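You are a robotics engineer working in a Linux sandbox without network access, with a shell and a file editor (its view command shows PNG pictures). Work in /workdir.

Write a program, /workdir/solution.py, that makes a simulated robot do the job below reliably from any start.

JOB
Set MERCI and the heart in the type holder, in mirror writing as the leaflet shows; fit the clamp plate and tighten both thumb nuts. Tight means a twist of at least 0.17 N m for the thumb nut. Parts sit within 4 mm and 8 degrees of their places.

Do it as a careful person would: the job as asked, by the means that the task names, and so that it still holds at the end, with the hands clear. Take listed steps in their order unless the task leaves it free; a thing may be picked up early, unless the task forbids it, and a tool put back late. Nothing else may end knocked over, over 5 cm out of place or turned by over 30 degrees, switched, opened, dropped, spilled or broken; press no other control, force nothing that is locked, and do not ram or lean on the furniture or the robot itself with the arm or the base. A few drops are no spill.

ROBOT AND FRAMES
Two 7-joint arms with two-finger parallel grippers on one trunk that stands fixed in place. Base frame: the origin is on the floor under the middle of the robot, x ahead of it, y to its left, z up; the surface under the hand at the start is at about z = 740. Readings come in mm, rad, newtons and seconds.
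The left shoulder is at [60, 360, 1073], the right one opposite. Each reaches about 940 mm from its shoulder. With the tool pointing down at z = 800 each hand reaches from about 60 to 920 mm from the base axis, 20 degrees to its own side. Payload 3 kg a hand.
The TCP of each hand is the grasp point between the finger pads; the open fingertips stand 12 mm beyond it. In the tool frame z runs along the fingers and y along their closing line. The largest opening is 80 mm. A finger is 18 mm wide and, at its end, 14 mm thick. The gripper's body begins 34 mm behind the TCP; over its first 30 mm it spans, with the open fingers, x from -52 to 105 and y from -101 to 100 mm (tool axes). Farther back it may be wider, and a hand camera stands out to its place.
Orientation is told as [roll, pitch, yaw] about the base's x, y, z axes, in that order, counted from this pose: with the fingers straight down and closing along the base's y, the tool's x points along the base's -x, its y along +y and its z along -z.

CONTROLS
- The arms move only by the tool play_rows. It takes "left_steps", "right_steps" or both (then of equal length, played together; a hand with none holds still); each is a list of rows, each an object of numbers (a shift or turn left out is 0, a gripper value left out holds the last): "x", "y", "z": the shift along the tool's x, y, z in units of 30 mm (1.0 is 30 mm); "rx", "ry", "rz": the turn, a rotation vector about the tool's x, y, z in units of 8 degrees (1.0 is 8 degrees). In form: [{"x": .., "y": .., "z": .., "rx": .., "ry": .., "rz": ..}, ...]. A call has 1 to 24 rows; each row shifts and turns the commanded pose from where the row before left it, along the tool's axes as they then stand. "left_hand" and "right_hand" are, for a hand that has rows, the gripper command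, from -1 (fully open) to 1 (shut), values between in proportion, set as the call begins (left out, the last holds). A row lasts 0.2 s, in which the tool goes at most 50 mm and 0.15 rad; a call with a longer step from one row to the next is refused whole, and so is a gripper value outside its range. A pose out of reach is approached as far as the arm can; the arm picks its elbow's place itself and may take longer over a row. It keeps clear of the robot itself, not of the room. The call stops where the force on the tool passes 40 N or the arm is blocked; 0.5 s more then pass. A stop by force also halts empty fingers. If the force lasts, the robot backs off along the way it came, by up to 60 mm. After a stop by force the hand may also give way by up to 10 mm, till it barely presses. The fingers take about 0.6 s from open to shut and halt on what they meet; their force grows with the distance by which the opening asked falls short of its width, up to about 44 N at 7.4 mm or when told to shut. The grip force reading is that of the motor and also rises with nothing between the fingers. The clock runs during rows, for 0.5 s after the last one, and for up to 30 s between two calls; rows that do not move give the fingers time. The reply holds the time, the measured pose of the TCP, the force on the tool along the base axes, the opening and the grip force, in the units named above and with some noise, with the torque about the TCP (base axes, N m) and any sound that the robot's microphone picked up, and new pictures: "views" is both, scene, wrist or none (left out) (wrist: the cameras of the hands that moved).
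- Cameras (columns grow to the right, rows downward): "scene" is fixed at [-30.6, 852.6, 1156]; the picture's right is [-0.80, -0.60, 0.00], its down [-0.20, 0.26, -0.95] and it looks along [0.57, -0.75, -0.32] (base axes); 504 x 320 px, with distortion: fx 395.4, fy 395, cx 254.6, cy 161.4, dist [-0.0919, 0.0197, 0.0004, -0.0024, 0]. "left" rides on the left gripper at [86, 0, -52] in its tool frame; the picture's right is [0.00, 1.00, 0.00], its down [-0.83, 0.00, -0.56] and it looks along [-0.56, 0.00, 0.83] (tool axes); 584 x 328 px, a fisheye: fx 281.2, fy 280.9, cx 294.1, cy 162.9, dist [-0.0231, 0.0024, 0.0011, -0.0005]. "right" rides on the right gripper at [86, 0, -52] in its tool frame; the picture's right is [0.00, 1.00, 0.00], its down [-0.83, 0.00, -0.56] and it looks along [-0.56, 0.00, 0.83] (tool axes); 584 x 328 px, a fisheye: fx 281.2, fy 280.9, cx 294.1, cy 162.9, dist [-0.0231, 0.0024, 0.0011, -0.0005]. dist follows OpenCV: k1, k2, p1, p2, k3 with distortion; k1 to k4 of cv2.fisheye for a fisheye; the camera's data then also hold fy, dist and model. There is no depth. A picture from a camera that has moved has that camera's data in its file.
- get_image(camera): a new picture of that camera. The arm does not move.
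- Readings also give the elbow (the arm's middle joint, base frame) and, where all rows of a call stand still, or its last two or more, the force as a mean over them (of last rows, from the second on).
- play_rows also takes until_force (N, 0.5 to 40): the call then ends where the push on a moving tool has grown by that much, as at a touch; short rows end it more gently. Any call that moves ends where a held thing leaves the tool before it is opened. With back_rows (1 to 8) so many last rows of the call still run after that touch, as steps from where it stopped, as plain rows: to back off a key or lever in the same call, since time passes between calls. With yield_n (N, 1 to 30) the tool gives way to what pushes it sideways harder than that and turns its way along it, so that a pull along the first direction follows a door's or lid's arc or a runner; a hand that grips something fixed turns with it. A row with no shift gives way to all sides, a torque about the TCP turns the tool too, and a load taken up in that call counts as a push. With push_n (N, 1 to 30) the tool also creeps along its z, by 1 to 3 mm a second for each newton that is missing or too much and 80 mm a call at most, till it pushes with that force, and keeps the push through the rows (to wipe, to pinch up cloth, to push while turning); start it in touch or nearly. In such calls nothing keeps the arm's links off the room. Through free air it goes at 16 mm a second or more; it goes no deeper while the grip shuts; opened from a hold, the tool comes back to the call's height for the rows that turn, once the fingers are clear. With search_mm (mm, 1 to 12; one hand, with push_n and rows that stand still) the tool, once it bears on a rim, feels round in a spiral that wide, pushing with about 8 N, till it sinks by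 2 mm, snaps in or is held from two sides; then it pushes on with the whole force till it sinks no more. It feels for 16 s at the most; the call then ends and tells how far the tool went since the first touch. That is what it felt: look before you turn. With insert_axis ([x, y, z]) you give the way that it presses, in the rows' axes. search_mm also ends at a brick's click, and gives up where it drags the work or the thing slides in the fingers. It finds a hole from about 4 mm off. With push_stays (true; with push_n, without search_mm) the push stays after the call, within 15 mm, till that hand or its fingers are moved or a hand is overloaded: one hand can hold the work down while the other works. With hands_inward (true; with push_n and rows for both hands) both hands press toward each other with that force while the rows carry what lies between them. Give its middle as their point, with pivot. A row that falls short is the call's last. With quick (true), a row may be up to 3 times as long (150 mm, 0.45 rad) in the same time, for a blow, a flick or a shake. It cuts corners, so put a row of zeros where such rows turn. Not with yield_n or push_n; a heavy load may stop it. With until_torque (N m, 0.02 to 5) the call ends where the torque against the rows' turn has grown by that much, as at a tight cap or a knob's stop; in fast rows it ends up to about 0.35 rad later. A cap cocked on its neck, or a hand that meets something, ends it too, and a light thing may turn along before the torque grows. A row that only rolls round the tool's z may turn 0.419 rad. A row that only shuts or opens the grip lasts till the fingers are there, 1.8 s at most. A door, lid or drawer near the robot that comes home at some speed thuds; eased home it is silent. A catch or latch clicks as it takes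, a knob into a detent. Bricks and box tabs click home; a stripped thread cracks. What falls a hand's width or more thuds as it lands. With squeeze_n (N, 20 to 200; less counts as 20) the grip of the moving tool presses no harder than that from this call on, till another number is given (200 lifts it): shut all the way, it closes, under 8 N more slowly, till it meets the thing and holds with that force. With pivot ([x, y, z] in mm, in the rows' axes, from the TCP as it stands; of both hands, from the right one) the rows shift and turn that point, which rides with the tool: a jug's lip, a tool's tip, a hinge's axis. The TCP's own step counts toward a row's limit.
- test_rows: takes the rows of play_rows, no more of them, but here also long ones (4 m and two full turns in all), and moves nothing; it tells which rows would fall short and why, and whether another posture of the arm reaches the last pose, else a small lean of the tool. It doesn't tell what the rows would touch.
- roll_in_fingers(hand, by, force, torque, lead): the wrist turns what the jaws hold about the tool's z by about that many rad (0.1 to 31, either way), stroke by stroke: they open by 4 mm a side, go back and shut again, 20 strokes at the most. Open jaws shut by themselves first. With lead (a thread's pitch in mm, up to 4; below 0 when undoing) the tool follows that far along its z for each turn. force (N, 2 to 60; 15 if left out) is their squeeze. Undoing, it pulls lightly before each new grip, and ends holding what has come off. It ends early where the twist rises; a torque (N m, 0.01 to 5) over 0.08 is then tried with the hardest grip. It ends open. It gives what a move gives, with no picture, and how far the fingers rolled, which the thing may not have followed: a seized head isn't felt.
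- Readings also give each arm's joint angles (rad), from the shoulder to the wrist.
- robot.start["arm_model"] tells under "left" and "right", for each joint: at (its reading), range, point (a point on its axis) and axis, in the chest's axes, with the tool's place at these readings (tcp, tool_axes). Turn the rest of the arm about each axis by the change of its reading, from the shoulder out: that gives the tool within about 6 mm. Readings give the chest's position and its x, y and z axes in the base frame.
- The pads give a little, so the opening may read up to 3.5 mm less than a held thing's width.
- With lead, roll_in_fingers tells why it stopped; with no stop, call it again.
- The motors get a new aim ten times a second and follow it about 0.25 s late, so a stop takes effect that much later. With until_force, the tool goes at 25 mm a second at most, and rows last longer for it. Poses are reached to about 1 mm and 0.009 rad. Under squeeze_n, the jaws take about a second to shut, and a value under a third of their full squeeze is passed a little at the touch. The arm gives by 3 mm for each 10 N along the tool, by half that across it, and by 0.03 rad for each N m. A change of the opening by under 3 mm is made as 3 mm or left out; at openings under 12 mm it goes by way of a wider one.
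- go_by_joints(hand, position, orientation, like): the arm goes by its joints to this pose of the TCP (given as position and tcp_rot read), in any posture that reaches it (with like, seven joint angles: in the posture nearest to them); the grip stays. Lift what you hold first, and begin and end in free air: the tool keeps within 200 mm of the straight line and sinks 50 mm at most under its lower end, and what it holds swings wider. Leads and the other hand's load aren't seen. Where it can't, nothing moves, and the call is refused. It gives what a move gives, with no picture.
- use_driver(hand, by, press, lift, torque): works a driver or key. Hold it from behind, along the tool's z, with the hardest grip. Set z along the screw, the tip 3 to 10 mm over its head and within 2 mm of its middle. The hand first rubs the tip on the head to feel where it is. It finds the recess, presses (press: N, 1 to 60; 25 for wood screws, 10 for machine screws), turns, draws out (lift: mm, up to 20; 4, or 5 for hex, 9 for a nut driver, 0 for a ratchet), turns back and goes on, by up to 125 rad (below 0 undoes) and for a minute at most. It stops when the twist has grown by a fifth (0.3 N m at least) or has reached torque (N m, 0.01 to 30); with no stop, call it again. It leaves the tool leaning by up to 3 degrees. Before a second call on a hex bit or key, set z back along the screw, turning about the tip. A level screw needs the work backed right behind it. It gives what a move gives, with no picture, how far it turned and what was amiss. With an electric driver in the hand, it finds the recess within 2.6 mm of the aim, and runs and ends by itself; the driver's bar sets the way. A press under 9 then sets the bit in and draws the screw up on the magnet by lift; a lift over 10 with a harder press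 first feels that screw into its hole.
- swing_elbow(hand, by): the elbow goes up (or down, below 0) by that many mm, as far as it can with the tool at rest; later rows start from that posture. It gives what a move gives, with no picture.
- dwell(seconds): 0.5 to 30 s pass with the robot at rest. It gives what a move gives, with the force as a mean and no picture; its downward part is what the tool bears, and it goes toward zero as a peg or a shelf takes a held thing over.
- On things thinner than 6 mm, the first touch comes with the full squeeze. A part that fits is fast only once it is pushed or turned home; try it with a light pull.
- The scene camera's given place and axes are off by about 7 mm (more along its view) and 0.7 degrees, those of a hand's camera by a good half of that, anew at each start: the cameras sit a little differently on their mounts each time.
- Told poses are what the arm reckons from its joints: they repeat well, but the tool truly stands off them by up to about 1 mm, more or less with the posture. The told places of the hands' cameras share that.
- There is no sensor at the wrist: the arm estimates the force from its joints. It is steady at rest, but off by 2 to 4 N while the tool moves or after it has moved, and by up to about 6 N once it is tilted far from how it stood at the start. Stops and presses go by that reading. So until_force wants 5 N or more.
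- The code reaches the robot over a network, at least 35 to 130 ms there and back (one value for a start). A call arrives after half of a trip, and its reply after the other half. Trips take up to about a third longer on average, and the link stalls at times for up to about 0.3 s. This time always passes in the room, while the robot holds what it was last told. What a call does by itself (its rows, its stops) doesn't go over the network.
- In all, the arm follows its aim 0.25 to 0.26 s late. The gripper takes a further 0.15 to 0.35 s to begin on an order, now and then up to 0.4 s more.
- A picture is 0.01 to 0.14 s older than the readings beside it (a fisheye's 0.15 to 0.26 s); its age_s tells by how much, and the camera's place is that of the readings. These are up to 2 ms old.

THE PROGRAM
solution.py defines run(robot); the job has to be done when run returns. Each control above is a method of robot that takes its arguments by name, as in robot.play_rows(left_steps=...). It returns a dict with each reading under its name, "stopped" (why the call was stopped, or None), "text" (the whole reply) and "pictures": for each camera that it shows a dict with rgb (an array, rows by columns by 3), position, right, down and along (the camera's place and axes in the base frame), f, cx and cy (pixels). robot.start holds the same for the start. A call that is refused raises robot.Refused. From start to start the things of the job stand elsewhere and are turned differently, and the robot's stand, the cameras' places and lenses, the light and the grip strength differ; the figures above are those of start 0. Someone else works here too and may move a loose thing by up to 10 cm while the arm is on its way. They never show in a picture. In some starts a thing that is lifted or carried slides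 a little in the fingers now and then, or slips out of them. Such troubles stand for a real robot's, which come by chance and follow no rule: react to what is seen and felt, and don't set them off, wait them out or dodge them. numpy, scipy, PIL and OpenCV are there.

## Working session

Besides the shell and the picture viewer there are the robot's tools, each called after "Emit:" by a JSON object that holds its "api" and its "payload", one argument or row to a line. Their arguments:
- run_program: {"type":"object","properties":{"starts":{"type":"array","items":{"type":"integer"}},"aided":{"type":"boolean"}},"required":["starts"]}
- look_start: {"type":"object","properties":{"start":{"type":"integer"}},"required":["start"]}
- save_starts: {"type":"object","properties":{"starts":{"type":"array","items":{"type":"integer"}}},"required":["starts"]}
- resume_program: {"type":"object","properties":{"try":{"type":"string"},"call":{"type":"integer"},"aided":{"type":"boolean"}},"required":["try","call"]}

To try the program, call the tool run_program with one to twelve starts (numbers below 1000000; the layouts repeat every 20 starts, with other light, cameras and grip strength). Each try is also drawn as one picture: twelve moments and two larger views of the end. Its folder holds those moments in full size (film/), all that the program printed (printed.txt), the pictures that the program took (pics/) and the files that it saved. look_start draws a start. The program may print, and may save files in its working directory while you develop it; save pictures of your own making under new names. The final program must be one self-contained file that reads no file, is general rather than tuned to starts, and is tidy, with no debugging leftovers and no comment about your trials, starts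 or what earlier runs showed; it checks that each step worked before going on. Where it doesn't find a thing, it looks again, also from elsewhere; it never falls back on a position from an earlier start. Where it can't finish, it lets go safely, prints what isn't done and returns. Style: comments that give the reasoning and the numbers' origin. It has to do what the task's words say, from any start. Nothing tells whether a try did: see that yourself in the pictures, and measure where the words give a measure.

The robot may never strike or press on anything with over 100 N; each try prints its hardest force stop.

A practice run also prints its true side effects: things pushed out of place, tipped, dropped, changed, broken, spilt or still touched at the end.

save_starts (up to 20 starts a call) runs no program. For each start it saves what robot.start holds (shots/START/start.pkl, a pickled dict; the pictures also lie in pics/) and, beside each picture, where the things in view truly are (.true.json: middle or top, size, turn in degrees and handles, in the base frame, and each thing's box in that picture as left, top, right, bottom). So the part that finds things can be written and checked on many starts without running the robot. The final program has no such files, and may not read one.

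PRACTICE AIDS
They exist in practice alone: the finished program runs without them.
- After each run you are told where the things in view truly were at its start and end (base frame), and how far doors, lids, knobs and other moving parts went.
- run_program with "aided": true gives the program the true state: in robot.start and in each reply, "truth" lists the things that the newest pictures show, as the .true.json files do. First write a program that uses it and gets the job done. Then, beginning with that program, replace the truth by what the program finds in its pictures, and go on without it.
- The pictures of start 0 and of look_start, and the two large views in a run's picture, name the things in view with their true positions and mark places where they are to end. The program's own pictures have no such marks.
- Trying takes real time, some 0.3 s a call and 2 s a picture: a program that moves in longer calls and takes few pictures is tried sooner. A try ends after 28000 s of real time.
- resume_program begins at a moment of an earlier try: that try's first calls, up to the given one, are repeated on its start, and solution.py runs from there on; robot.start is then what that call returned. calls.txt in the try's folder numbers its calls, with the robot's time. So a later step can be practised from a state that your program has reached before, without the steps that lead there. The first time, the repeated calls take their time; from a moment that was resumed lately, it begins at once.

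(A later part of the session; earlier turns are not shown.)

```bash
cd /workdir; cat src/25_fit.py src/30_things.py
```

```text
# ----------------------------------------------------------------------------- fitting shapes to pictures

def rectangle(half_x, half_y, z):
    """Corners, anticlockwise from above."""
    return [(-half_x, -half_y, z), (half_x, -half_y, z), (half_x, half_y, z), (-half_x, half_y, z), (-half_x, -half_y, z)]


def circle(radius, z, x=0.0):
    angles = np.linspace(0, 2 * np.pi, 17)
    return np.c_[x + radius * np.cos(angles), radius * np.sin(angles), np.full(17, z)]


class Shape:
    """A rigid thing: the boxes that it fills and the lines on it that show as edges.

    With dark, the thing is black and lies to the left of each line as the camera sees it. Its outline is
    that of the hulls: convex bodies given by their corners, the boxes unless told otherwise.
    """

    def __init__(self, boxes, lines=(), spacing=3.0, dark=False, hulls=None):
        self.boxes, self.dark = boxes, dark
        self.hulls = np.array(hulls or [box.corners() for box in boxes])
        points, tangents = [], []
        for line in lines:
            line = np.array(line, float)
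            for a, b in zip(line, line[1:]):
                count = max(1, round(np.linalg.norm(b - a) / spacing))
                points += [a + (b - a) * (i + 0.5) / count for i in range(count)]
                tangents += [unit(b - a)] * count
        self.points, self.tangents = np.array(points), np.array(tangents)

    @cached_property
    def middle(self):
        return (self.hulls.min((0, 1)) + self.hulls.max((0, 1))) / 2

    def at(self, pose, grown=0.0):
        return [box.at(pose, grown) for box in self.boxes]


class Edges:
    """The edges found in one view near those of a shape, and how they would move with it and with the camera."""

    def __init__(self, shape, pose, view, reach, others=(), on_hand=False):
        world = apply(pose, shape.points)
        seen = view.eye.shows(view.project(world)) if on_hand else view.sees(world, list(others) + shape.at(pose, -0.2))
        self.count = int(seen.sum())
        to_camera = inverse(view.camera) @ pose
        local, turn = shape.points[seen], to_camera[:3, :3]
        points = apply(to_camera, local)
        pixels = view.eye.pixels(points)
        slopes = (view.eye.pixels(points[:, None] + 0.01 * np.eye(3)) - pixels[:, None]) / 0.01
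        along = unit(np.einsum("nk,nkd->nd", shape.tangents[seen] @ turn.T, slopes))
        right = np.c_[-along[:, 1], along[:, 0]]
        pull = np.einsum("nkd,nd->nk", slopes, right)
        self.by_pose = np.c_[pull @ turn, np.cross(local, pull @ turn)]
        self.by_mount = -np.c_[pull, np.cross(points, pull)]
        self.offsets, self.weights = np.zeros(self.count), np.zeros(self.count)
        if self.count:
            self.search(view, pixels, along, right, reach, shape.dark)

    def search(self, view, pixels, along, right, reach, dark):
        steps = np.arange(-reach - 1.5, reach + 1.6, 0.5)
        across = pixels[:, None] + steps[:, None] * right[:, None]
        tones = np.mean([sample(view.tones, across + side * along[:, None]) for side in (-1, 0, 1)], 0)
        change = tones[:, 4:] - tones[:, :-4]
        strength = np.maximum(change[..., 0], 0) if dark else np.linalg.norm(change, axis=-1)
        before, middle, after = strength[:, :-2], strength[:, 1:-1], strength[:, 2:]
        steps = steps[3:-3]
        crests = middle * (middle > before) * (middle >= after)
        # Of two edges the nearer one wins, unless the other is far stronger.
        rows, best = np.arange(self.count), np.argmax(np.sqrt(crests) * (1 - 0.5 * (steps / reach) ** 2), 1)
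        before, middle, after = before[rows, best], middle[rows, best], after[rows, best]
        self.offsets = steps[best] + 0.25 * np.clip((after - before) / (2 * middle - before - after + 1e-9), -1, 1)
        self.weights = ramp(crests[rows, best], 0.03, 0.15)

    def robust(self, scale):
        return self.weights / (1 + (self.offsets / scale) ** 2) ** 2

    @property
    def agreeing(self):
        return float(np.sum((self.weights > 0.3) & (np.abs(self.offsets) < 1.3)))


def solve(terms, deviation, leeway):
    """One Gauss-Newton step for (rows, edges, scale) terms, drawn to a prior of the given leeway."""
    normal, side = np.diag(1 / leeway ** 2), -deviation / leeway ** 2
    for rows, edges, scale in terms:
        # Neighbouring edge points err together, so each counts as if it were a whole pixel off.
        weighted = rows.T * edges.robust(scale)
        normal, side = normal + weighted @ rows, side + weighted @ edges.offsets
    return np.linalg.solve(normal, side)


def step_between(a, b):
    step = inverse(a) @ b
    return np.r_[step[:3, 3], Rotation.from_matrix(step[:3, :3]).as_rotvec()]


# How far a pose may move along and about its own axes (mm, rad).
ON_LEVEL = np.array([20, 20, 1e-3, 1e-5, 1e-5, 0.3])
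ANYHOW = np.array([10, 10, 10, 0.3, 0.3, 0.3])


def align(shape, pose, views, leeway, reaches=(4, 3, 2, 2), others=()):
    """Move a shape till its edges lie on those in the views. Also tells what share of them does."""
    first = pose
    for reach in reaches:
        for _ in range(2):
            found = [Edges(shape, pose, view, reach, others) for view in views]
            pose = pose @ nudge(solve([(e.by_pose, e, 0.6 * reach) for e in found], step_between(first, pose), leeway))
    return pose, sum(e.agreeing for e in found) / max(20, sum(e.count for e in found))


CELL = 3.0


def grid(x, y, z):
    """Points CELL apart over a rectangle; rows run along x."""
    return np.stack(np.broadcast_arrays(np.arange(*x, CELL)[None], np.arange(*y, CELL)[:, None], float(z)), -1)


def chart(views, points, material):
    """A map of where the views show a material, from 1 (all do) to -1 (none does). Steep views count most."""
    total, weights = 0, 1e-4
    for view in views:
        weight = view.sees(points) * unit(view.origin - points)[..., 2] ** 4
        total, weights = total + weight * (2 * sample(getattr(view, material), view.project(points)) - 1), weights + weight
    return (total / weights).astype(np.float32)


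def peaks(score, least, spacing):
    """Indices of the local maxima of a map that reach a least value, the highest first."""
    tops = (score == cv2.dilate(score, np.ones((2 * int(spacing / CELL) + 1,) * 2))) & (score > least)
    return sorted(zip(*np.nonzero(tops)), key=lambda index: -score[index])


def match(views, points, pattern, yaws):
    """Places (score, pose) where a flat pattern fits, the best first.

    The pattern lists, for each material, rectangles (x0, x1, y0, y1) that should show it and ones that
    should not. A score of 1 means that all do so.
    """
    charts = {material: chart(views, points, material) for material in pattern}
    radius = max(np.hypot(max(-r[0], r[1]), max(-r[2], r[3])) for both in pattern.values() for rs in both for r in rs)
    radius -= radius % CELL
    around = grid((-radius, radius + 1), (-radius, radius + 1), 0)
    best, best_yaw = np.full(points.shape[:2], -1.0), np.zeros(points.shape[:2])
    for yaw in yaws:
        x, y, _ = np.moveaxis(apply(frame(yaw=-yaw), around), -1, 0)
        score = 0
        for material, both in pattern.items():
            masks = [np.any([(x >= r[0]) & (x < r[1]) & (y >= r[2]) & (y < r[3]) for r in rs], 0) for rs in both]
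            kernel = (masks[0] / masks[0].sum() - masks[1] / masks[1].sum()) / (2 * len(pattern))
            score = score + cv2.filter2D(charts[material], -1, kernel.astype(np.float32), borderType=cv2.BORDER_CONSTANT)
        best_yaw[score > best] = yaw
        best = np.maximum(best, score)
    return [(best[at], frame((*points[at][:2], TABLE), best_yaw[at])) for at in peaks(best, 0.25, 60)]

# ----------------------------------------------------------------------------- the things

# All sizes were measured in close pictures and by touch. Every frame has its origin in the thing's underside.

# The holder: x runs along the slot, y toward the handle.
SLOT_LENGTH, SLOT_FLOOR, RIM, STUD_X, STUD_TIP = 96.0, 12.0, 19.5, 68.5, 35.0
HOLDER = Shape([Box((-86, 86), (-23.75, 23.75), (0, RIM)), Box((-4, 4), (23, 55), (6, 14)), Box((-10, 10), (50, 126), (0, 20))]
               + [Box((x - 3, x + 3), (-3, 3), (RIM, STUD_TIP)) for x in (-STUD_X, STUD_X)],
               [rectangle(86, 23.75, RIM), rectangle(48.1, 12.9, RIM)], 3.0)
HOLDER_PATTERN = {
    "grey": ([(-86, 86, 13, 23), (-86, 86, -23, -13), (-86, -50, -13, 13), (50, 86, -13, 13)],
             [(-86, 86, 27, 42), (-86, 86, -42, -27), (-110, -89, -30, 30), (89, 110, -30, 30)]),
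    "brown": ([(-7, 7, 58, 120)], [(-26, -14, 58, 120), (14, 26, 58, 120)])}

PLATE_THICKNESS, RIB_TOP = 5.0, 14.0
PLATE = Shape([Box((-84, 84), (-20, 20), (0, PLATE_THICKNESS))],
              [rectangle(84, 20, PLATE_THICKNESS), rectangle(48.5, 10, PLATE_THICKNESS)[::-1]], 3.0, dark=True)
RIBS = Box((-60, 60), (-32, 32), (-RIB_TOP, -1))     # round the two that carry it on its rest
# The plate is black, but grey where it mirrors a lamp.
PLATE_PATTERN = dict.fromkeys(("dark", "grey"), (
    [(-84, 84, 10, 20), (-84, 84, -20, -10), (-84, -49, -10, 10), (49, 84, -10, 10)],
    [(-44, 44, -6, 6), (-84, 84, 25, 33), (-84, 84, -33, -25), (-100, -88, -20, 20), (88, 100, -20, 20)]))

# A leaflet is an A3 sheet that leans back on a stand; its frame lies in the middle of its lower edge.
SHEET = frame(roll=63.2)
LEAFLET = Shape([Box((-210, 210), (0, 297), (-130, 0), SHEET)],
                [apply(SHEET, [(-210, 200, 0), (-210, 0, 0), (210, 0, 0), (210, 200, 0)])], 8.0)
LEAFLET_PATTERN = {"paper": ([(-210, 210, 3, 24)], [(-210, 210, -20, -3), (-240, -214, 0, 24), (214, 240, 0, 24)])}


def pads(gap):
    """The edges of the black finger pads that the hand's own camera sees, in tool axes."""
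    lines = []
    for side in (1, -1):
        for line in ([(9, 9.4, -5), (9, 9.3, 7.5)], [(9, 8, 8.4), (9, 2.5, 8.3)], [(-9, 2.5, -6.4), (-9, 8, -6.4)]):
            lines.append([(x, side * (gap / 2 + y), z) for x, y, z in line][::side])
    return Shape([], lines, 1.0, dark=True)


def calibrate(eye, views):
    """Correct a camera's mount by the finger pads in its views, and tell what share of their edges fits.

    This ties the camera to the true fingers, which is what counts for gripping and fitting. It takes two
    different openings to tell the pads' distance from how much blur widens them.
    """
    eye.mount = eye.told
    for reach in (20, 14, 9, 6, 4, 3, 2, 2):
        # The told mount is off by up to 9 mm and 0.6 degrees. The turn is freed once the pads are near,
        # but not that about the closing line, which they don't show.
        leeway = np.r_[5, 5, 5, 1e-5, [0.004 if reach < 6 else 1e-5] * 2, 0.5]
        found = [Edges(pads(view.gap), view.tool, view, reach, on_hand=True) for view in views]
        terms = [(np.c_[e.by_mount, np.ones(e.count)], e, 0.6 * reach) for e in found]
        eye.mount = eye.mount @ nudge(solve(terms, np.r_[step_between(eye.told, eye.mount), 0], leeway))
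    return sum(e.agreeing for e in found) / sum(e.count for e in found)
```

```bash
cd /workdir; cat src/35_parts.py src/40_arm.py
```

```text
# ----------------------------------------------------------------------------- stamps and nuts

# A stamp's x runs across its letter and y up the letter. It stands on a foot 24 mm deep; its body is 18 mm deep.
WIDTHS = {"M": 19.0, "E": 12.0, "R": 14.0, "C": 15.5, "I": 11.0, "heart": 21.0, "A": 18.0, "L": 10.0}
FOOT, FACE, LETTER_TOP = 8.0, 27.5, 29.0
NUT_RADIUS, NUT_HEIGHT = 12.0, 11.0

# The middle lines of the strokes, 2.5 mm wide, as they show on the faces: mirrored.
STROKES = {
    "M": [[(-7.2, -6.4), (-7.2, 6.4), (0, -2.4), (7.2, 6.4), (7.2, -6.4)]],
    "E": [[(-4, 6.4), (4, 6.4), (4, -6.4), (-4, -6.4)], [(4, 0), (-2.6, 0)]],
    "R": [[(4.7, -6.4), (4.7, 6.4), (-1.5, 6.4), (-3.7, 5.2), (-4.5, 2.8), (-3.7, 0.6), (-1.5, -0.5), (4.7, -0.5)],
          [(-0.5, -0.5), (-4.7, -6.4)]],
    "C": [[(6 * np.cos(a) - 0.4, 6.4 * np.sin(a)) for a in np.radians(range(-140, 141, 20))]],
    "I": [[(0, -6.4), (0, 6.4)], [(-2.7, 6.4), (2.7, 6.4)], [(-2.7, -6.4), (2.7, -6.4)]],
    "heart": [[(side * x, y) for x, y in ((0, -5.6), (5.8, 0.3), (7, 2.7), (6.2, 5.3), (4, 6.4), (2.2, 5.7), (0, 3.2))]
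              for side in (1, -1)],
    "A": [[(-6.7, -6.4), (0, 6.4), (6.7, -6.4)], [(-4, -2), (4, -2)]],
    "L": [[(2.2, 6.4), (2.2, -6.4), (-2.8, -6.4)]],
}

SHAPES = {kind: Shape([Box((-width / 2, width / 2), (-12, 12), (0, FOOT)), Box((-width / 2, width / 2), (-9, 9), (FOOT, FACE))])
          for kind, width in WIDTHS.items()}
SHAPES["nut"] = Shape([Box((-11.5, 11.5), (-4.8, 4.8), (0, NUT_HEIGHT), frame(yaw=yaw)) for yaw in (0, 45, 90, 135)],
                      hulls=[np.vstack([circle(NUT_RADIUS, 0), circle(NUT_RADIUS, NUT_HEIGHT)])])
SHAPES["plate"] = PLATE


def marking(kind):
    """Points on a thing's top and how bright each should be: a cream letter on black, or a nut's dark hole."""
    scale, half = 10, 12
    canvas = np.zeros((2 * half * scale,) * 2, np.uint8)
    x, y = np.indices(canvas.shape)[::-1] / scale - half
    if kind == "nut":
        canvas[np.hypot(x, y) > 3] = 255
        inside, z = np.hypot(x, y) < 7, NUT_HEIGHT
    else:
        lines = [np.int32(np.round(scale * (np.array(line) + half))) for line in STROKES[kind]]
        cv2.polylines(canvas, lines, False, 255, int(2.5 * scale))
        if kind == "heart":
            cv2.fillPoly(canvas, lines, 255)
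        inside, z = (np.abs(x) < WIDTHS[kind] / 2 - 0.4) & (np.abs(y) < 8.6), LETTER_TOP - 0.6
    chosen = inside & (np.indices(canvas.shape) % 6 == 0).all(0)
    return np.c_[x[chosen], y[chosen], np.full(chosen.sum(), z)], cv2.GaussianBlur(canvas, (0, 0), 0.5 * scale)[chosen] / 255


MARKINGS = {kind: marking(kind) for kind in [*WIDTHS, "nut"]}


class Patch:
    """The piece of a view round a place, to compare stamps and nuts with. Known neighbours count neither way."""

    def __init__(self, view, place, neighbours):
        self.view, self.origin, self.to_camera = view, view.origin, inverse(view.camera)
        self.scale = view.eye.focal[0] / np.linalg.norm(place - view.origin)
        half = int(34 * self.scale)
        self.corner = np.round(view.project(place)) - half
        self.pixels = self.corner + np.indices((2 * half + 1,) * 2).T
        behind = apply(view.camera, 1000 * view.eye.rays(self.pixels))
        self.shown = sample(view.part, self.pixels)
        self.face = np.dstack([sample(view.tones, self.pixels)[..., 0], view.sees(behind)]).astype(np.float32)
        # Brass that glares is bleached, so what is overexposed tells nothing either.
        glare = (sample(view.rgb[..., 0], self.pixels) > 248) & (self.shown < 0.9)
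        self.seen = view.sees(behind, neighbours) & ~glare
        self.gain = ((2 * self.shown - 1) * self.seen).astype(np.float32)

    def project(self, pose, points):
        return self.view.eye.pixels(apply(self.to_camera @ pose, points)) - self.corner

    def middle(self, place):
        """The middle of the blot nearest to a place."""
        pixel = self.view.project(place)
        for _ in range(6):
            weights = self.shown * self.seen * (np.linalg.norm(self.pixels - pixel, axis=-1) < 19 * self.scale) + 1e-6
            pixel = np.tensordot(weights, self.pixels, 2) / weights.sum()
        return pixel

    def outline(self, kind, pose):
        mask = np.zeros(self.gain.shape, np.uint8)
        shape = SHAPES[kind]
        # Blur widens a blot by about 3 %.
        for corners in self.project(pose, shape.middle + 1.03 * (shape.hulls - shape.middle)):
            cv2.fillConvexPoly(mask, cv2.convexHull(np.int32(16 * corners)), 1, cv2.LINE_4, 4)
        return mask

    def covered(self, kind, pose):
        """What an outline covers of the blot, less what it covers of the background; a part shows about 500 mm2."""
        return float(np.vdot(self.gain, self.outline(kind, pose))) / self.scale ** 2 / 500

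    def likeness(self, kind, pose):
        """Shared over joint area of an outline and of the blot in and just round it."""
        inside = self.outline(kind, pose)
        near = cv2.dilate(inside, np.ones((int(8 * self.scale) | 1,) * 2))
        return np.sum(self.shown * self.seen * inside) / (np.sum(np.maximum(self.shown, inside) * self.seen * near) + 1)

    def marked(self, kind, pose):
        """Correlation of a thing's marking with what shows there, and how squarely the camera sees that."""
        facing = ramp(unit(self.origin - apply(pose, (0, 0, FACE / 2))) @ pose[:3, 2], 0.5, 0.7)
        points, bright = MARKINGS[kind]
        shown, weights = sample(self.face, self.project(pose, points)).T
        if not facing or weights.mean() < 0.5:
            return 0.0, 0.0
        a, b = (values - values @ weights / weights.sum() for values in (shown, bright))
        return (a * b) @ weights / np.sqrt((a * a) @ weights * ((b * b) @ weights) + 1e-9), facing


def marking_match(kind, pose, patches):
    values, weights = np.array([patch.marked(kind, pose) for patch in patches]).T
    return values @ weights / max(1, weights.sum())


def coverage(kind, pose, patches):
    return sum(patch.covered(kind, pose) for patch in patches) / len(patches)


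def merit(kind, pose, patches):
    """Outline and marking together. The square keeps chance matches of a marking, up to 0.4, from counting much."""
    marked = marking_match(kind, pose, patches)
    return coverage(kind, pose, patches) + 0.5 * marked * abs(marked)


# Which shifts and turns are free, along and about x, y and z.
ALL, SLIDING, LEVEL = (1, 1, 1, 1, 1, 1), (1, 1, 0, 0, 0, 1), (1, 1, 1, 0, 0, 1)


def climb(score, kind, pose, patches, sizes, free=ALL, axes=np.eye(4)):
    """Shift and turn a thing along the free ones of some axes, in steps of the given sizes, while its score grows."""
    best = score(kind, pose, patches)
    own = np.kron(np.eye(2), axes[:3, :3].T @ pose[:3, :3])
    # It turns about its middle or about its top; the latter keeps a marking that fits in place.
    middle = SHAPES[kind].middle
    for size in sizes:
        moves = [frame(pivot) @ nudge(sign * step) @ frame(-pivot)
                 for step in np.diag([size] * 3 + [size / 14] * 3)[np.array(free, bool)] @ own for sign in (1, -1)
                 for pivot in ([middle, 2 * middle] if step[3:].any() else [middle])]
        for _ in range(8):
            before = best
            for move in moves:
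                value = score(kind, pose @ move, patches)
                if value > best:
                    best, pose = value, pose @ move
            if best - before < 1e-3:
                break
    return best, kind, pose


def rested(kind, pose):
    """The nearest pose, with the same middle, in which a thing can rest on level ground."""
    # On its front or back a stamp is tilted by 8 degrees, since its foot stands out.
    sides = circle(1, 0) if kind == "nut" else [(1, 0, 0), (-1, 0, 0), (0, 0.99, -0.14), (0, -0.99, -0.14)]
    up = max(np.vstack([UP, -UP, sides]) @ pose[:3, :3].T, key=lambda way: way[2])
    middle = apply(pose, SHAPES[kind].middle)
    turn = unit(np.cross(up, UP)) * np.arccos(min(1, up[2] / np.linalg.norm(up)))
    return frame(middle) @ nudge(np.r_[0, 0, 0, turn]) @ frame(-middle) @ pose


class Part:
    """A loose thing with its pose and the close views that it was found in."""

    def __init__(self, kind, pose, views=()):
        self.kind, self.pose, self.views = kind, pose, list(views)
        self.shape = SHAPES[kind]
        self.likeness = self.marked = 0.0

    @property
    def centre(self):
        return apply(self.pose, self.shape.middle)

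    @property
    def bottom(self):
        return apply(self.pose, self.shape.hulls)[..., 2].min()

    @property
    def named(self):
        """Whether its kind is certain. The outline of a stamp that hides its face tells only about how wide it is."""
        return self.kind not in WIDTHS or self.marked > 0.65

    def boxes(self, grown=0.0):
        return self.shape.at(self.pose, grown)

    def refit(self, views, neighbours, free=SLIDING, axes=np.eye(4)):
        """Correct the pose along the free axes, and tell whether the views show the thing there."""
        if self.kind == "plate":
            self.pose, self.likeness = align(PLATE, self.pose, views, np.where(free, ANYHOW, 1e-5), (14, 9, 5, 3, 2), neighbours)
            return self.likeness > 0.6
        patches = [Patch(view, self.centre, neighbours) for view in views]
        _, _, self.pose = climb(merit, self.kind, self.pose, patches, (1.6, 0.8, 0.4, 0.2), free, axes)
        self.likeness = min(patch.likeness(self.kind, self.pose) for patch in patches)
        self.marked = marking_match(self.kind, self.pose, patches)
        return self.likeness > 0.8 or (self.likeness > 0.6 and self.marked > 0.65)

    def settle(self, levels, neighbours):
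        """Put a thing that is nearly on one of the levels exactly on it; two views tell height only to 2 mm."""
        lift = min(np.array(levels) - self.bottom, key=abs)
        self.pose = frame((0, 0, lift if abs(lift) < 3.1 else 0)) @ self.pose
        return self.refit(self.views, neighbours)


def meeting_point(patches, place):
    """The point nearest to the rays through the blot's middle in all views."""
    normal, side = 0.01 * np.eye(3), 0.01 * place
    for patch in patches:
        ray = patch.view.camera[:3, :3] @ patch.view.eye.rays(patch.middle(place))
        across = np.eye(3) - np.outer(ray, ray)
        normal, side = normal + across, side + across @ patch.origin
    return np.linalg.solve(normal, side)


def best_of(entries, count):
    return sorted(entries, key=lambda entry: -entry[0])[:count]


def recognise(views, place, neighbours):
    """The stamp or nut near a place that best explains two or more close views.

    A narrow, a middling and a wide stamp are tried on their foot, side, front and face, and a nut flat and
    on its rim, each at every turn. Into the outlines that fit best go all letters, both ways round.
    """
    patches = [Patch(view, place, neighbours) for view in views]
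    centre = meeting_point(patches, place)

    def turned(kinds, rest, yaws):
        poses = [(kind, frame(centre, yaw) @ rest @ frame(-SHAPES[kind].middle)) for kind in kinds for yaw in yaws]
        return best_of([(coverage(kind, pose, patches), kind, pose) for kind, pose in poses], 1)[0][1:]

    outlines = [climb(coverage, *turned(("I", "C", "heart"), rest, range(first, first + 90, 15)), patches, (1.6, 0.8))
                for rest, period in ((frame(), 180), (frame(pitch=90), 360), (frame(roll=98), 360), (frame(roll=180), 180))
                for first in range(0, period, 90)]
    fits = [climb(merit, *turned(["nut"], rest, range(0, 180, 15)), patches, (1.6, 0.8)) for rest in (frame(), frame(roll=90))]
    for _, _, pose in best_of(outlines, 3):
        fits += [climb(merit, kind, pose @ frame(yaw=yaw), patches, (1.0,), LEVEL, pose)
                 for kind in WIDTHS for yaw in (0, 180)]
    fits = [climb(merit, *fit[1:], patches, (1.6, 0.8, 0.4)) for fit in best_of(fits, 5)]
    # Most things rest flat; one is taken to lean on something only where that fits clearly better.
    resting = [climb(merit, kind, rested(kind, pose), patches, (1.6, 0.8, 0.4), LEVEL) for _, kind, pose in fits]
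    _, kind, pose = best_of(resting + [(value - 0.06, kind, pose) for value, kind, pose in fits], 1)[0]
    if kind == "nut" and pose[2, 2] < 0:
        pose = pose @ frame((0, 0, NUT_HEIGHT), roll=180)
    return Part(kind, pose, views)

# ----------------------------------------------------------------------------- the arms

# The hand in tool axes, from its description and from its outline in the other hand's camera.
FINGERTIP = 12.0
HAND_BODY = [
    Box((-24, 24), (-102, 102), (-155, -34)),
    Box((-52, -30), (-16, 16), (-80, -44)),                                     # housing opposite the camera
    Box((-13, 13), (-14, 14), (-13, 13), frame((92, 0, -64), pitch=-34)),       # camera
    Box((26, 80), (-6, 6), (-98, -66)),                                         # its stalk
]
HAND_POINTS = np.vstack([box.surface(12) for box in HAND_BODY])


def finger_boxes(gap):
    """Both fingers at an opening: 14.5 mm thick at the tip, spreading to 27 mm at the root."""
    boxes = []
    for half_width, inner, outer, z in ((9, 0, 14.5, (-8, FINGERTIP)), (10, 8, 20, (-16, -8)), (11, 8, 27, (-34, -16))):
        for side in (-1, 1):
            boxes.append(Box((-half_width, half_width), sorted(side * (gap / 2 + np.array([inner, outer]))), z))
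    return boxes


def hand_points(gap, load=()):
    """Points on the hand, its fingers and the boxes (in tool axes) that it carries."""
    return np.vstack([HAND_POINTS] + [box.surface(4.5) for box in finger_boxes(gap)]
                     + [box.surface(8) for box in load])


def between(a, b, shift, turn):
    """Waypoints from just after a up to b, at most shift mm and turn degrees apart."""
    count = max(1, int(np.ceil(max(np.linalg.norm(b[:3] - a[:3]) / shift, np.linalg.norm(b[3:] - a[3:]) / turn))))
    return [a + (b - a) * i / count for i in range(1, count + 1)]


def along_path(start, path, shift, turn):
    ways = []
    for a, b in zip([start] + list(path), path):
        ways += between(a, b, shift, turn)
    return ways


def rows_through(start, ways):
    """play_rows steps (units of 30 mm and 8 degrees, in tool axes) that lead through waypoints."""
    rows, last = [], tool_frame(start)
    for way in ways:
        pose = tool_frame(way)
        step = inverse(last) @ pose
        turn = Rotation.from_matrix(step[:3, :3]).as_rotvec(degrees=True)
        rows.append(dict(zip(("x", "y", "z", "rx", "ry", "rz"), np.r_[step[:3, 3] / 30, turn / 8].tolist())))
        last = pose
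    return rows


def raised(way, by):
    return way + [0, 0, by, 0, 0, 0]


def turned(way, by):
    return way + [0, 0, 0, by, 0, 0]


def lifted(way, points, extra=0.0):
    """A waypoint raised till the hand's points pass over all but the leaflets: a stamp in the holder is 41 mm high."""
    return raised(way, max(0, TABLE + 48 + extra - apply(tool_frame(way), points)[:, 2].min()))


class Arm:
    """One arm: its readings, its motions and its camera."""

    # Link lengths from arm_model: shoulder to elbow, elbow to wrist, wrist to the hand's axis, and on to the TCP.
    UPPER, FOREARM, CRANK, HAND = 326.6, 392.8, 88.0, 207.0
    FOREARM_BEND = np.arctan2(82.5, 384)
    MAX_ROWS = 24

    def __init__(self, robot, side):
        self.robot, self.side, self.reply = robot, side, robot.start
        self.sign = 1 if side == "left" else -1
        model = robot.start["arm_model"][side]
        self.shoulder = np.array(robot.start["chest position"]) + model["point"][0]
        self.twist_range = np.degrees(model["range"][6])
        self.aim = waypoint(self.pose)
        self.opening = 80.0
        self.load = []
        self.eye = Eye(self.pose, robot.start["pictures"][side])
        self.calibrated = False

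    def reading(self, name):
        return np.array(self.reply[f"{self.side}_{name}"])

    @property
    def pose(self):
        roll, pitch, yaw = np.degrees(self.reading("tcp_rot"))
        return tool_frame(np.r_[self.reading("position"), yaw, pitch, roll])

    @property
    def where(self):
        return waypoint(self.pose, self.aim[3])

    @property
    def gap(self):
        return float(self.reading("finger_gap"))

    @property
    def points(self):
        return hand_points(self.gap, self.load)

    def mirrored(self, way):
        """This arm's counterpart of a waypoint of the left arm."""
        return np.array(way, float) * (1, self.sign, 1, self.sign, 1, self.sign)

    # -- what the arm can reach

    def posture(self, way):
        """Elbow, wrist, wrist bend and last joint's angle with the elbow up, which the arm prefers."""
        pose = tool_frame(way)
        axis = pose[:3, 2]
        head = pose[:3, 3] - self.HAND * axis
        back = (self.shoulder - head) * [1, 1, 0]
        for _ in range(4):
            back = unit(back - (back @ axis) * axis)
            wrist = head + self.CRANK * back
            span = np.linalg.norm(wrist - self.shoulder)
            out = (wrist - self.shoulder) / span
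            over = unit(UP - out[2] * out)
            angle = np.arccos(np.clip((span ** 2 + self.FOREARM ** 2 - self.UPPER ** 2)
                                      / (2 * span * self.FOREARM), -1, 1))
            forearm = np.cos(angle + self.FOREARM_BEND) * out - np.sin(angle + self.FOREARM_BEND) * over
            # The small second term keeps the wrist's hinge defined where hand and forearm line up.
            hinge = np.cross(forearm, axis)
            plane = np.cross(over, out)
            hinge = unit(hinge * np.sign(hinge @ plane) + 0.1 * plane)
            back = np.cross(hinge, axis)
        elbow = wrist - self.FOREARM * (np.cos(angle) * out - np.sin(angle) * over)
        bend = np.degrees(np.arctan2(-forearm @ back, forearm @ axis))
        twist = -np.degrees(np.arctan2(np.cross(back, pose[:3, 0]) @ axis, back @ pose[:3, 0]))
        rough = way[3] - self.bearing(way)
        return elbow, wrist, bend, self.sign * (rough + wrap(twist - rough))

    def bearing(self, way):
        return np.degrees(np.arctan2(way[1] - self.shoulder[1], way[0] - self.shoulder[0]))

    def strain(self, way):
        """0 for an easy pose, over 1 where the elbow would have to swing far out, infinite out of reach."""
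        _, wrist, bend, twist = self.posture(way)
        span = np.linalg.norm(wrist - self.shoulder)
        spare = min(twist - self.twist_range[0], self.twist_range[1] - twist)
        # The elbow is straight at a span of 719 mm and folded to its stop at 213 mm.
        if not 140 < span < 705 or spare < -15 or bend < -30:
            return np.inf
        return max(0, (span - 660) / 60) + max(0, (290 - span) / 70) + max(0, (20 - spare) / 20) \
            + max(0, (15 - bend) / 20)

    def ways_for(self, pose):
        """The waypoints, a whole turn apart, that give a tool pose; the easiest first."""
        way = waypoint(pose)
        ways = [turned(way, by) for by in (-360, 0, 360)]
        ways = [(self.strain(w), i, w) for i, w in enumerate(ways) if abs(w[3] - self.bearing(w)) < 260]
        return [w for strain, _, w in sorted(ways) if strain < np.inf]

    def clearance(self, ways, obstacles, points, give_up=0.0):
        """Least distance of the hand's points, the wrist and the forearm from the obstacles."""
        least = np.inf
        for way in ways:
            pose = tool_frame(way)
            elbow, wrist, _, _ = self.posture(way)
            hand = apply(pose, points)
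            # The links are about 50 mm in radius; 10 mm more allow for another place of the elbow.
            links = np.vstack([apply(pose, [(0, 0, -z) for z in (160, 207, 245)]), np.linspace(wrist, elbow, 6)])
            for box in obstacles:
                least = min(least, box.distance(links).min() - 60)
                if box.distance(way[:3]) < 200:
                    least = min(least, box.distance(hand).min())
            if least < give_up:
                break
        return least

    def reaches(self, path):
        """Ask the robot whether it can follow a path from here, clear of itself."""
        rows = rows_through(self.aim, along_path(self.aim, path, 400, 60))
        if len(rows) > self.MAX_ROWS:
            return False
        try:
            return "fall short" not in self.robot.test_rows(**{f"{self.side}_steps": rows})["text"]
        except self.robot.Refused:
            return False

    def route(self, start, goal, obstacles, points):
        """Free paths to a goal, the shortest first: up, across and down, by way of one more point if need be."""
        if self.clearance([goal], obstacles, points) < 0:
            return
        options = []
        for extra in (0, 70, 160, 290):
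            a, b = lifted(start, points, extra), lifted(goal, points, extra)
            options.append([a, b])
            for dx, dy in itertools.product((0, -70, 70, -150, 150), (0, -120, 120)):
                via = (a + b) / 2 + [dx, dy, 0, 0, 0, 0]
                options.append([a, via, b])
                options.append([a, np.r_[via[:3], a[3:]], np.r_[via[:3], b[3:]], b])

        def length(path):
            ways = np.array([start] + path + [goal])
            return np.linalg.norm(np.diff(ways[:, :3], axis=0), axis=1).sum() + 30 * len(path)

        allowed = max(1.0, self.strain(start), self.strain(goal)) + 0.8
        # The start itself may be a little too near to something that has been seen since.
        least = min(0, self.clearance([start], obstacles, points))
        for path in sorted(options, key=length):
            ways = along_path(path[0], path[1:], 30, 12)
            if max(map(self.strain, ways)) <= allowed and self.clearance(ways, obstacles, points, least) >= least:
                yield [w for w, before in zip(path, [start] + path) if np.abs(w - before).max() > 0.01] + [goal]

    def path_to(self, goal, obstacles, then=()):
        """A free path from here that the robot agrees to follow, along with some further waypoints."""
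        paths = self.route(self.aim, goal, obstacles, self.points)
        return next((path for path in itertools.islice(paths, 6) if self.reaches(path + list(then))), None)

    # -- motions

    def call(self, control, **arguments):
        try:
            self.reply = getattr(self.robot, control)(**arguments)
        except self.robot.Refused as refusal:
            raise Trouble(f"the robot refused a call ({refusal})")
        return self.reply["stopped"]

    def play(self, rows, **options):
        return self.call("play_rows", **{f"{self.side}_steps": rows}, **options)

    def spread(self, opening, **options):
        """Move the fingers and wait for them."""
        if opening != self.opening:
            self.opening = opening
            self.play([{}], **{f"{self.side}_hand": 1 - opening / 40}, **options)

    def move(self, path, shift=40.0, look=False):
        """Follow waypoints through free air; with look, end at rest and return the camera's view."""
        ways = along_path(self.aim, path, shift, min(8.0, shift / 2))
        # A picture is up to 0.26 s old and the arm 0.25 s late: one more row lets both catch up.
        ways += ways[-1:] * look
        for first in range(0, len(ways), self.MAX_ROWS):
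            part = ways[first:first + self.MAX_ROWS]
            last = first + self.MAX_ROWS >= len(ways)
            stopped = self.play(rows_through(self.aim, part), **({"views": "wrist"} if look and last else {}))
            self.aim = part[-1]
            miss = self.where - self.aim
            if stopped or np.linalg.norm(miss[:3]) > 6 or np.abs(miss[3:]).max() > 3:
                self.aim = self.where
                raise Trouble(f"the {self.side} arm did not get where it was sent ({stopped})")
        # The robot does not tell its commanded pose. Poses scatter evenly about it, so a running
        # mean of the misses keeps the two from drifting apart after stops.
        self.aim = self.aim + 0.25 * miss
        return View(self.eye, self.pose, self.gap, self.reply["pictures"][self.side]) if look else None

    def follow(self, path, look=False):
        return self.move(path, 25.0 if self.load else 45.0, look)

    def go(self, goal, obstacles, look=False):
        path = self.path_to(goal, obstacles)
        if path is None:
            raise Trouble(f"the {self.side} arm has no free way")
        return self.follow(path, look)

    def press(self, goal, shift=2.0, force=6.0):
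        """Creep toward a goal till something resists, and tell how far short of it the tool is.

        The force estimate wanders by up to 4 N; short rows keep the overshoot of a stop to a few N.
        """
        ways = between(self.aim, goal, shift, 3.0)
        for first in range(0, len(ways), self.MAX_ROWS):
            part = ways[first:first + self.MAX_ROWS]
            if self.play(rows_through(self.aim, part), until_force=force):
                self.aim = self.where
                break
            self.aim = part[-1]
        return float(np.linalg.norm(self.where[:3] - goal[:3]))

    def rise(self, extra=0.0, look=False):
        """Go straight up, clear of the things on the table."""
        return self.move([lifted(self.aim, self.points, extra)], 15.0, look)

    def viewpoint(self, target, distance, yaw, pitch):
        """The tool pose at which the camera looks straight at a target from a distance."""
        pose = tool_frame([0, 0, 0, yaw, pitch, 0])
        pose[:3, 3] = target - apply(pose @ self.eye.mount, (0, 0, distance))
        return pose
```

```bash
cd /workdir; cat src/50_bench.py src/60_grips.py src/debug.py
```

```text
# ----------------------------------------------------------------------------- the table

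BOARD = TABLE + 6                                       # the top of the type board and of the plate's rest
LEVELS = (TABLE, BOARD, TABLE + SLOT_FLOOR, TABLE + RIM)


def distance_from(boxes, points):
    return np.min([box.distance(points) for box in boxes] + [np.full(np.shape(points)[:-1], np.inf)], 0)


def doubtful(views, points):
    """How many points may lie inside something: they show in the views, but never against the table or over a board."""
    seen, free = np.zeros((2, len(points)), bool)
    for view in views if len(points) else ():
        here, pixels = view.sees(points), view.project(points)
        seen |= here
        free |= here & (sample(view.table, pixels) + sample(view.wood, pixels) * (points[:, 2] > BOARD + 0.5) > 0.5)
    return int(np.sum(seen & ~free))


class Bench:
    """What is known of the table and of the things on it."""

    def __init__(self, views):
        self.views = views          # the latest survey
        self.holder = None
        self.fitted = {}            # the parts in the holder, each with its pose in the holder's frame
        self.loose = []             # the other parts that have been recognised
        self.spots = []             # places with something of brass that has not been looked at closely
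        self.clutter = []           # and those where it was neither a stamp nor a nut
        points = grid((120, 600), (-500, 500), TABLE)
        self.front = points[0, np.argmax(np.median(chart(views, points, "table"), 0) > 0), 0]
        # The table is 700 mm deep. A wall stands behind it, and reels 60 mm high along its last 130 mm.
        self.fixtures = [Box((self.front + depth, 1500), (-1500, 1500), (0, top))
                         for depth, top in ((-10, TABLE), (555, TABLE + 70), (680, 2000))]
        self.leaflets = []
        for score, pose in match(views, grid((self.front + 250, self.front + 560), (-1150, 1150), TABLE),
                                 LEAFLET_PATTERN, np.arange(-130, -49, 2.5)):
            if score > 0.5 and all(apart(pose, other) > 400 for other in self.leaflets):
                self.leaflets.append(align(LEAFLET, pose, views, ON_LEVEL)[0])
        self.fixtures += [box for pose in self.leaflets for box in LEAFLET.at(pose, 14)]

    def area(self, z):
        return grid((self.front - 20, self.front + 600), (-800, 800), z)

    def move_holder(self, pose):
        self.holder = pose
        for part, seat in self.fitted.items():
            part.pose = pose @ seat

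    def parts(self, but=None, grown=0.0):
        return [box for part in [*self.fitted, *self.loose] if part is not but for box in part.boxes(grown)]

    def neighbours(self, place, but=None):
        """The boxes of known things that can show right beside a place."""
        return [box for box in self.parts(but, 0.8) + HOLDER.at(self.holder, 1.0)[1:3] if box.distance(place) < 80]

    def obstacles(self, but=None, margin=2.0):
        unknown = [Box((-16, 16), (-16, 16), (0, 36), frame((*spot[:2], TABLE))) for spot in self.spots + self.clutter]
        holder = [] if self.holder is None else HOLDER.at(self.holder, margin)
        return self.fixtures + holder + self.parts(but, margin) + unknown

    def holder_places(self):
        return [pose for _, pose in match(self.views, self.area(TABLE + 16), HOLDER_PATTERN, range(0, 360, 5))[:3]]

    def plate_places(self):
        """Where the plate may be, the likeliest first: on its rest, on the table or on top of the stamps."""
        places = [(score, frame((0, 0, z)) @ pose) for z in (RIB_TOP, 0, SLOT_FLOOR + LETTER_TOP)
                  for score, pose in match(self.views, self.area(TABLE + z + PLATE_THICKNESS), PLATE_PATTERN, range(0, 180, 5))[:2]]
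        return [pose for _, pose in best_of(places, 4)]

    def find_spots(self):
        """Forget the parts that the survey no longer shows in their place, and list the other small yellow things."""
        self.loose = [part for part in self.loose
                      if part.kind == "plate" or chart(self.views, part.centre[None, None], "part")[0, 0] > 0]
        known = HOLDER.at(self.holder)[1:3]
        known += [box for part in [*self.fitted, *self.loose] if part.kind != "plate" for box in part.boxes()]
        radius = np.linalg.norm(grid((-27, 28), (-27, 28), 0), axis=-1)
        disc, ring = radius < 7, (radius > 20) & (radius < 28)
        kernel = (disc / disc.sum() - ring / ring.sum()).astype(np.float32) / 2
        self.spots, self.clutter = [], []
        # The lower plane cuts whatever lies on the table or on a board, the upper one what lies on the holder.
        for z, reach in ((TABLE + 10, 620), (TABLE + 27, 15)):
            points = self.area(z)
            yellow = chart(self.views, points, "yellow")
            yellow[distance_from(known, points) < 8] = -1
            for at in peaks(cv2.filter2D(yellow, -1, kernel, borderType=cv2.BORDER_REPLICATE), 0.4, 12):
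                place = points[at]
                if HOLDER.at(self.holder)[0].distance(place) < reach and distance_from(self.fixtures[1:], place) > -4 \
                        and all(np.hypot(*(place - spot)[:2]) > 17 for spot in self.spots):
                    self.spots.append(place)
        self.spots.sort(key=lambda spot: np.linalg.norm(spot - self.holder[:3, 3]))

    def free_places(self):
        """Places on the bare table with room all round for the hand, some way apart, near the holder first."""
        points = self.area(TABLE)
        things = self.obstacles()[1:] + [box for pose in self.leaflets for box in LEAFLET.at(pose, 60)]
        bare = (chart(self.views, points, "table") > 0.3) & (distance_from(things, points + 10 * UP) > 0)
        room = CELL * cv2.distanceTransform(np.pad(bare, 1).astype(np.uint8), cv2.DIST_L2, 5)[1:-1, 1:-1]
        score = np.minimum(room, 75) - 0.1 * np.linalg.norm(points - self.holder[:3, 3], axis=-1) - 1000 * (room < 42)
        places = []
        while len(places) < 10 and score.max() > -500:
            places.append(points[np.unravel_index(np.argmax(score), score.shape)])
            score[np.linalg.norm(points - places[-1], axis=-1) < 70] = -1000
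        return places

# ----------------------------------------------------------------------------- grips

# The fingers open this much wider than a thing: its place is known to about 1 mm.
PLAY = 9.0


@cache
def grip_places(kind, yaw, pitch, flush):
    """For a turn of the tool in a thing's frame: where the TCP may be, each place's cost, and the width gripped.

    A stamp is held by its body, clear of its foot. With flush, the fingers also stay behind its +x side,
    so that it can go right up to the stamp before it.
    """
    if kind in WIDTHS and yaw % 180 == 0:
        half, low, high, width = WIDTHS[kind] / 2, FOOT, FACE, 18.0
        keep_off = [(x, 0, FOOT + 2) for x in np.linspace(-half, half, 15)]
        keep_off += flush * [(half - 0.7, 0, z) for z in np.arange(FOOT, LETTER_TOP + 1)]
    else:
        half, low, high, width = {"nut": (4, 0, NUT_HEIGHT, 2 * NUT_RADIUS), "plate": (4, 0, PLATE_THICKNESS, 40.0)} \
            .get(kind) or (9, 0, FACE, WIDTHS[kind])
        keep_off = []
    places = np.array([(x, 0, z) for x in np.arange(-14, 14.1, 0.5) for z in np.arange(0, 40, 0.5)])
    axes = (frame(pitch=pitch) @ FINGERS_DOWN)[:3, :3]

    def under_finger(points, length):
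        x, _, z = np.moveaxis((np.reshape(points, (-1, 3)) @ axes)[None] - (places @ axes)[:, None], -1, 0)
        return (np.abs(x) < 9) & (z < FINGERTIP) & (z > FINGERTIP - length)

    ticks = (np.arange(10) + 0.5) / 10
    face = [(half * (2 * u - 1), 0, low + (high - low) * v) for u in ticks for v in ticks]
    area = under_finger(face, 18).mean(1) * 2 * half * (high - low)
    # 150 mm2 of pad hold any of the things safely; then the middle is best, and high is better than low.
    cost = 3 * ramp(area, 150, 0) + 0.03 * np.abs(places[:, 0]) - 0.002 * places[:, 2]
    order = [i for i in np.argsort(cost) if area[i] > 22]
    order = np.array(order)[~under_finger(keep_off, 46).any(1)[order]] if order else []
    return apply(frame(yaw=yaw), places[order]), cost[order], width


def grips(part, goal, fine):
    """Ways to hold a part as it lies and as it is to end: (cost, the part's pose, the tool's pose in its frame, width).

    Fine grips are those for the holder: fingers in front of and behind the row, and nearly upright.
    """
    yaws = (0,) if part.kind == "nut" else (0, 180) if fine or part.kind == "plate" else (0, 90, 180, 270)
    pitches = (0, -10, 10, -20, 20) if fine or part.kind == "plate" else range(-180, 180, 4)
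    # A nut is the same at every turn, the plate and the I are after half a turn.
    spins = range(0, 360, {"nut": 15, "plate": 180, "I": 180}.get(part.kind, 360))
    goal_level = Part(part.kind, goal).bottom
    # The fingertips go down to what the part rests on, or else stay above a board or the holder's rim beside it.
    levels = [part.bottom] + [level for level in (BOARD, TABLE + RIM + 1) if level > part.bottom + 1]
    for spin, yaw, pitch in itertools.product(spins, yaws, pitches):
        pose, turn = part.pose @ frame(yaw=spin), frame(yaw=yaw, pitch=pitch) @ FINGERS_DOWN
        here, there = (pose @ turn)[2, :3], (goal @ turn)[2, :3]
        # The tool leans by 60 degrees at most, and far less about its x, where the hand is 200 mm wide.
        if max(here[2], there[2]) > -0.5 or abs(here[1]) > 0.55 or abs(there[1]) > 0.2:
            continue
        places, costs, width = grip_places(part.kind, yaw, pitch, fine)
        fingers = np.vstack([box.corners() for box in finger_boxes(width + PLAY)])

        def room(at, up, level):
            lowest = min((fingers @ up).min() - 1, (HAND_POINTS @ up).min() - 5)
            return apply(at, places)[:, 2] + lowest >= level - 0.01

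        fitting = [np.flatnonzero(room(goal, there, goal_level) & room(pose, here, level))[:1] for level in levels]
        for index in set(np.concatenate(fitting)):
            lean = np.degrees(np.arccos(-np.array([here[2], there[2]]).clip(-1, 1)))
            yield costs[index] + lean @ (0.02, 0.06 if fine else 0.02), pose, frame(places[index]) @ turn, width


class Plan:
    """How an arm takes a part (in a pose alike to its own) and where it puts it."""

    def __init__(self, arm, part, pose, grip, width, pick, goal, place):
        self.arm, self.part, self.pose, self.grip, self.width = arm, part, pose, grip, width
        self.pick, self.goal, self.place = pick, goal, place


def approach(way, points):
    """Where the open hand starts down to a waypoint, along its pads' plane."""
    closing = tool_frame(way)[:3, 1]
    along = UP - closing[2] * closing
    return way + np.r_[along / along[2] * max(30, lifted(way, points, 1)[2] - way[2]), 0, 0, 0]


def best_plan(bench, part, goals, fine, efforts):
    """The cheapest way to move a part to one of some goals, which differ by shift and yaw only, or None.

    efforts gives, for each arm, a function that tells what it costs to start at a waypoint.
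    """
    things = bench.obstacles(part, 0.0)[1:]

    def risk(arm, way, points, views, least):
        top = approach(way, points)
        gap = arm.clearance([way, (way + top) / 2, top], things, points, least)
        if gap < least or arm.clearance([top], bench.obstacles(part), points) < 0 or arm.strain(top) > 2:
            return np.inf
        # The things on the other work places are lower than 33 mm.
        low = apply(tool_frame(way), points)
        low = low[(low[:, 2] < TABLE + 33) & (HOLDER.at(bench.holder)[0].distance(low) > 30)]
        return 0.4 * max(0, 4 - gap) + 0.1 * doubtful(views, low)

    picks = [(cost + effort(way), arm, pose, grip, width, way) for cost, pose, grip, width in grips(part, goals[0], fine)
             for arm, effort in efforts.items() for way in arm.ways_for(pose @ grip)]
    best, least, ends = None, 30.0, {}
    for cost, arm, pose, grip, width, pick in sorted(picks, key=lambda entry: entry[0]):
        if cost >= least:
            break
        points = hand_points(width + PLAY)
        cost += risk(arm, pick, points, part.views, 1.5)
        if cost >= least:
            continue
        key = arm, grip.tobytes()
        if key not in ends:
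            ends[key] = [(2 * arm.strain(way) + 0.005 * rank, goal, way)
                         for rank, goal in enumerate(goals) for way in arm.ways_for(goal @ grip)]
        for more, goal, place in sorted(((c + abs(way[3] - pick[3]) / 400, goal, way) for c, goal, way in ends[key]),
                                        key=lambda entry: entry[0]):
            if cost + more < least:
                total = cost + more + risk(arm, place, points, bench.views, 0.4)
                if total < least:
                    best, least = Plan(arm, part, pose, grip, width, pick, goal, place), total
    return best

import pickle, time, atexit
K = np.r_[1, 1, 1, 57.3, 57.3, 57.3]
KEPT = []
T0 = time.time()
def fmt(a):
    if isinstance(a, (float, np.floating)): return "%.2f" % a
    if isinstance(a, np.ndarray): return "[" + " ".join("%.1f" % v for v in a.ravel()) + "]"
    return str(a)
def log(*a):
    with open("log.txt", "a") as f: f.write("%4d %5.0f " % (ROBOT.n, ROBOT.t) + " ".join(map(fmt, a)) + "\n")
def keep(tag, part, view, pose):
    KEPT.append(dict(tag=tag, n=ROBOT.n, kind=part.kind, pose=part.pose.copy(), ref=pose.copy(), tool=view.tool, gap=view.gap, rgb=view.rgb, eye=dict(view.eye.__dict__)))
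class Spy:
    def __init__(self, robot): self.r, self.n, self.t = robot, 0, 0
    def __getattr__(self, name):
        f = getattr(self.r, name)
        if name in ("start", "Refused"): return f
        def g(**k):
            self.n += 1
            r = f(**k); self.t = r.get("t", self.t) or self.t
            if r.get("stopped") and "until_force" not in k: log("   stopped:", name, r["stopped"])
            return r
        return g
_run, _print = run, print
def print(*a):
    _print(*a); log("PRINT", *a)
def run(robot):
    global ROBOT
    ROBOT = Spy(robot)
    try: _run(ROBOT)
    finally:
        log("real time", time.time() - T0)
        pickle.dump(KEPT, open("kept.pkl", "wb"))
```

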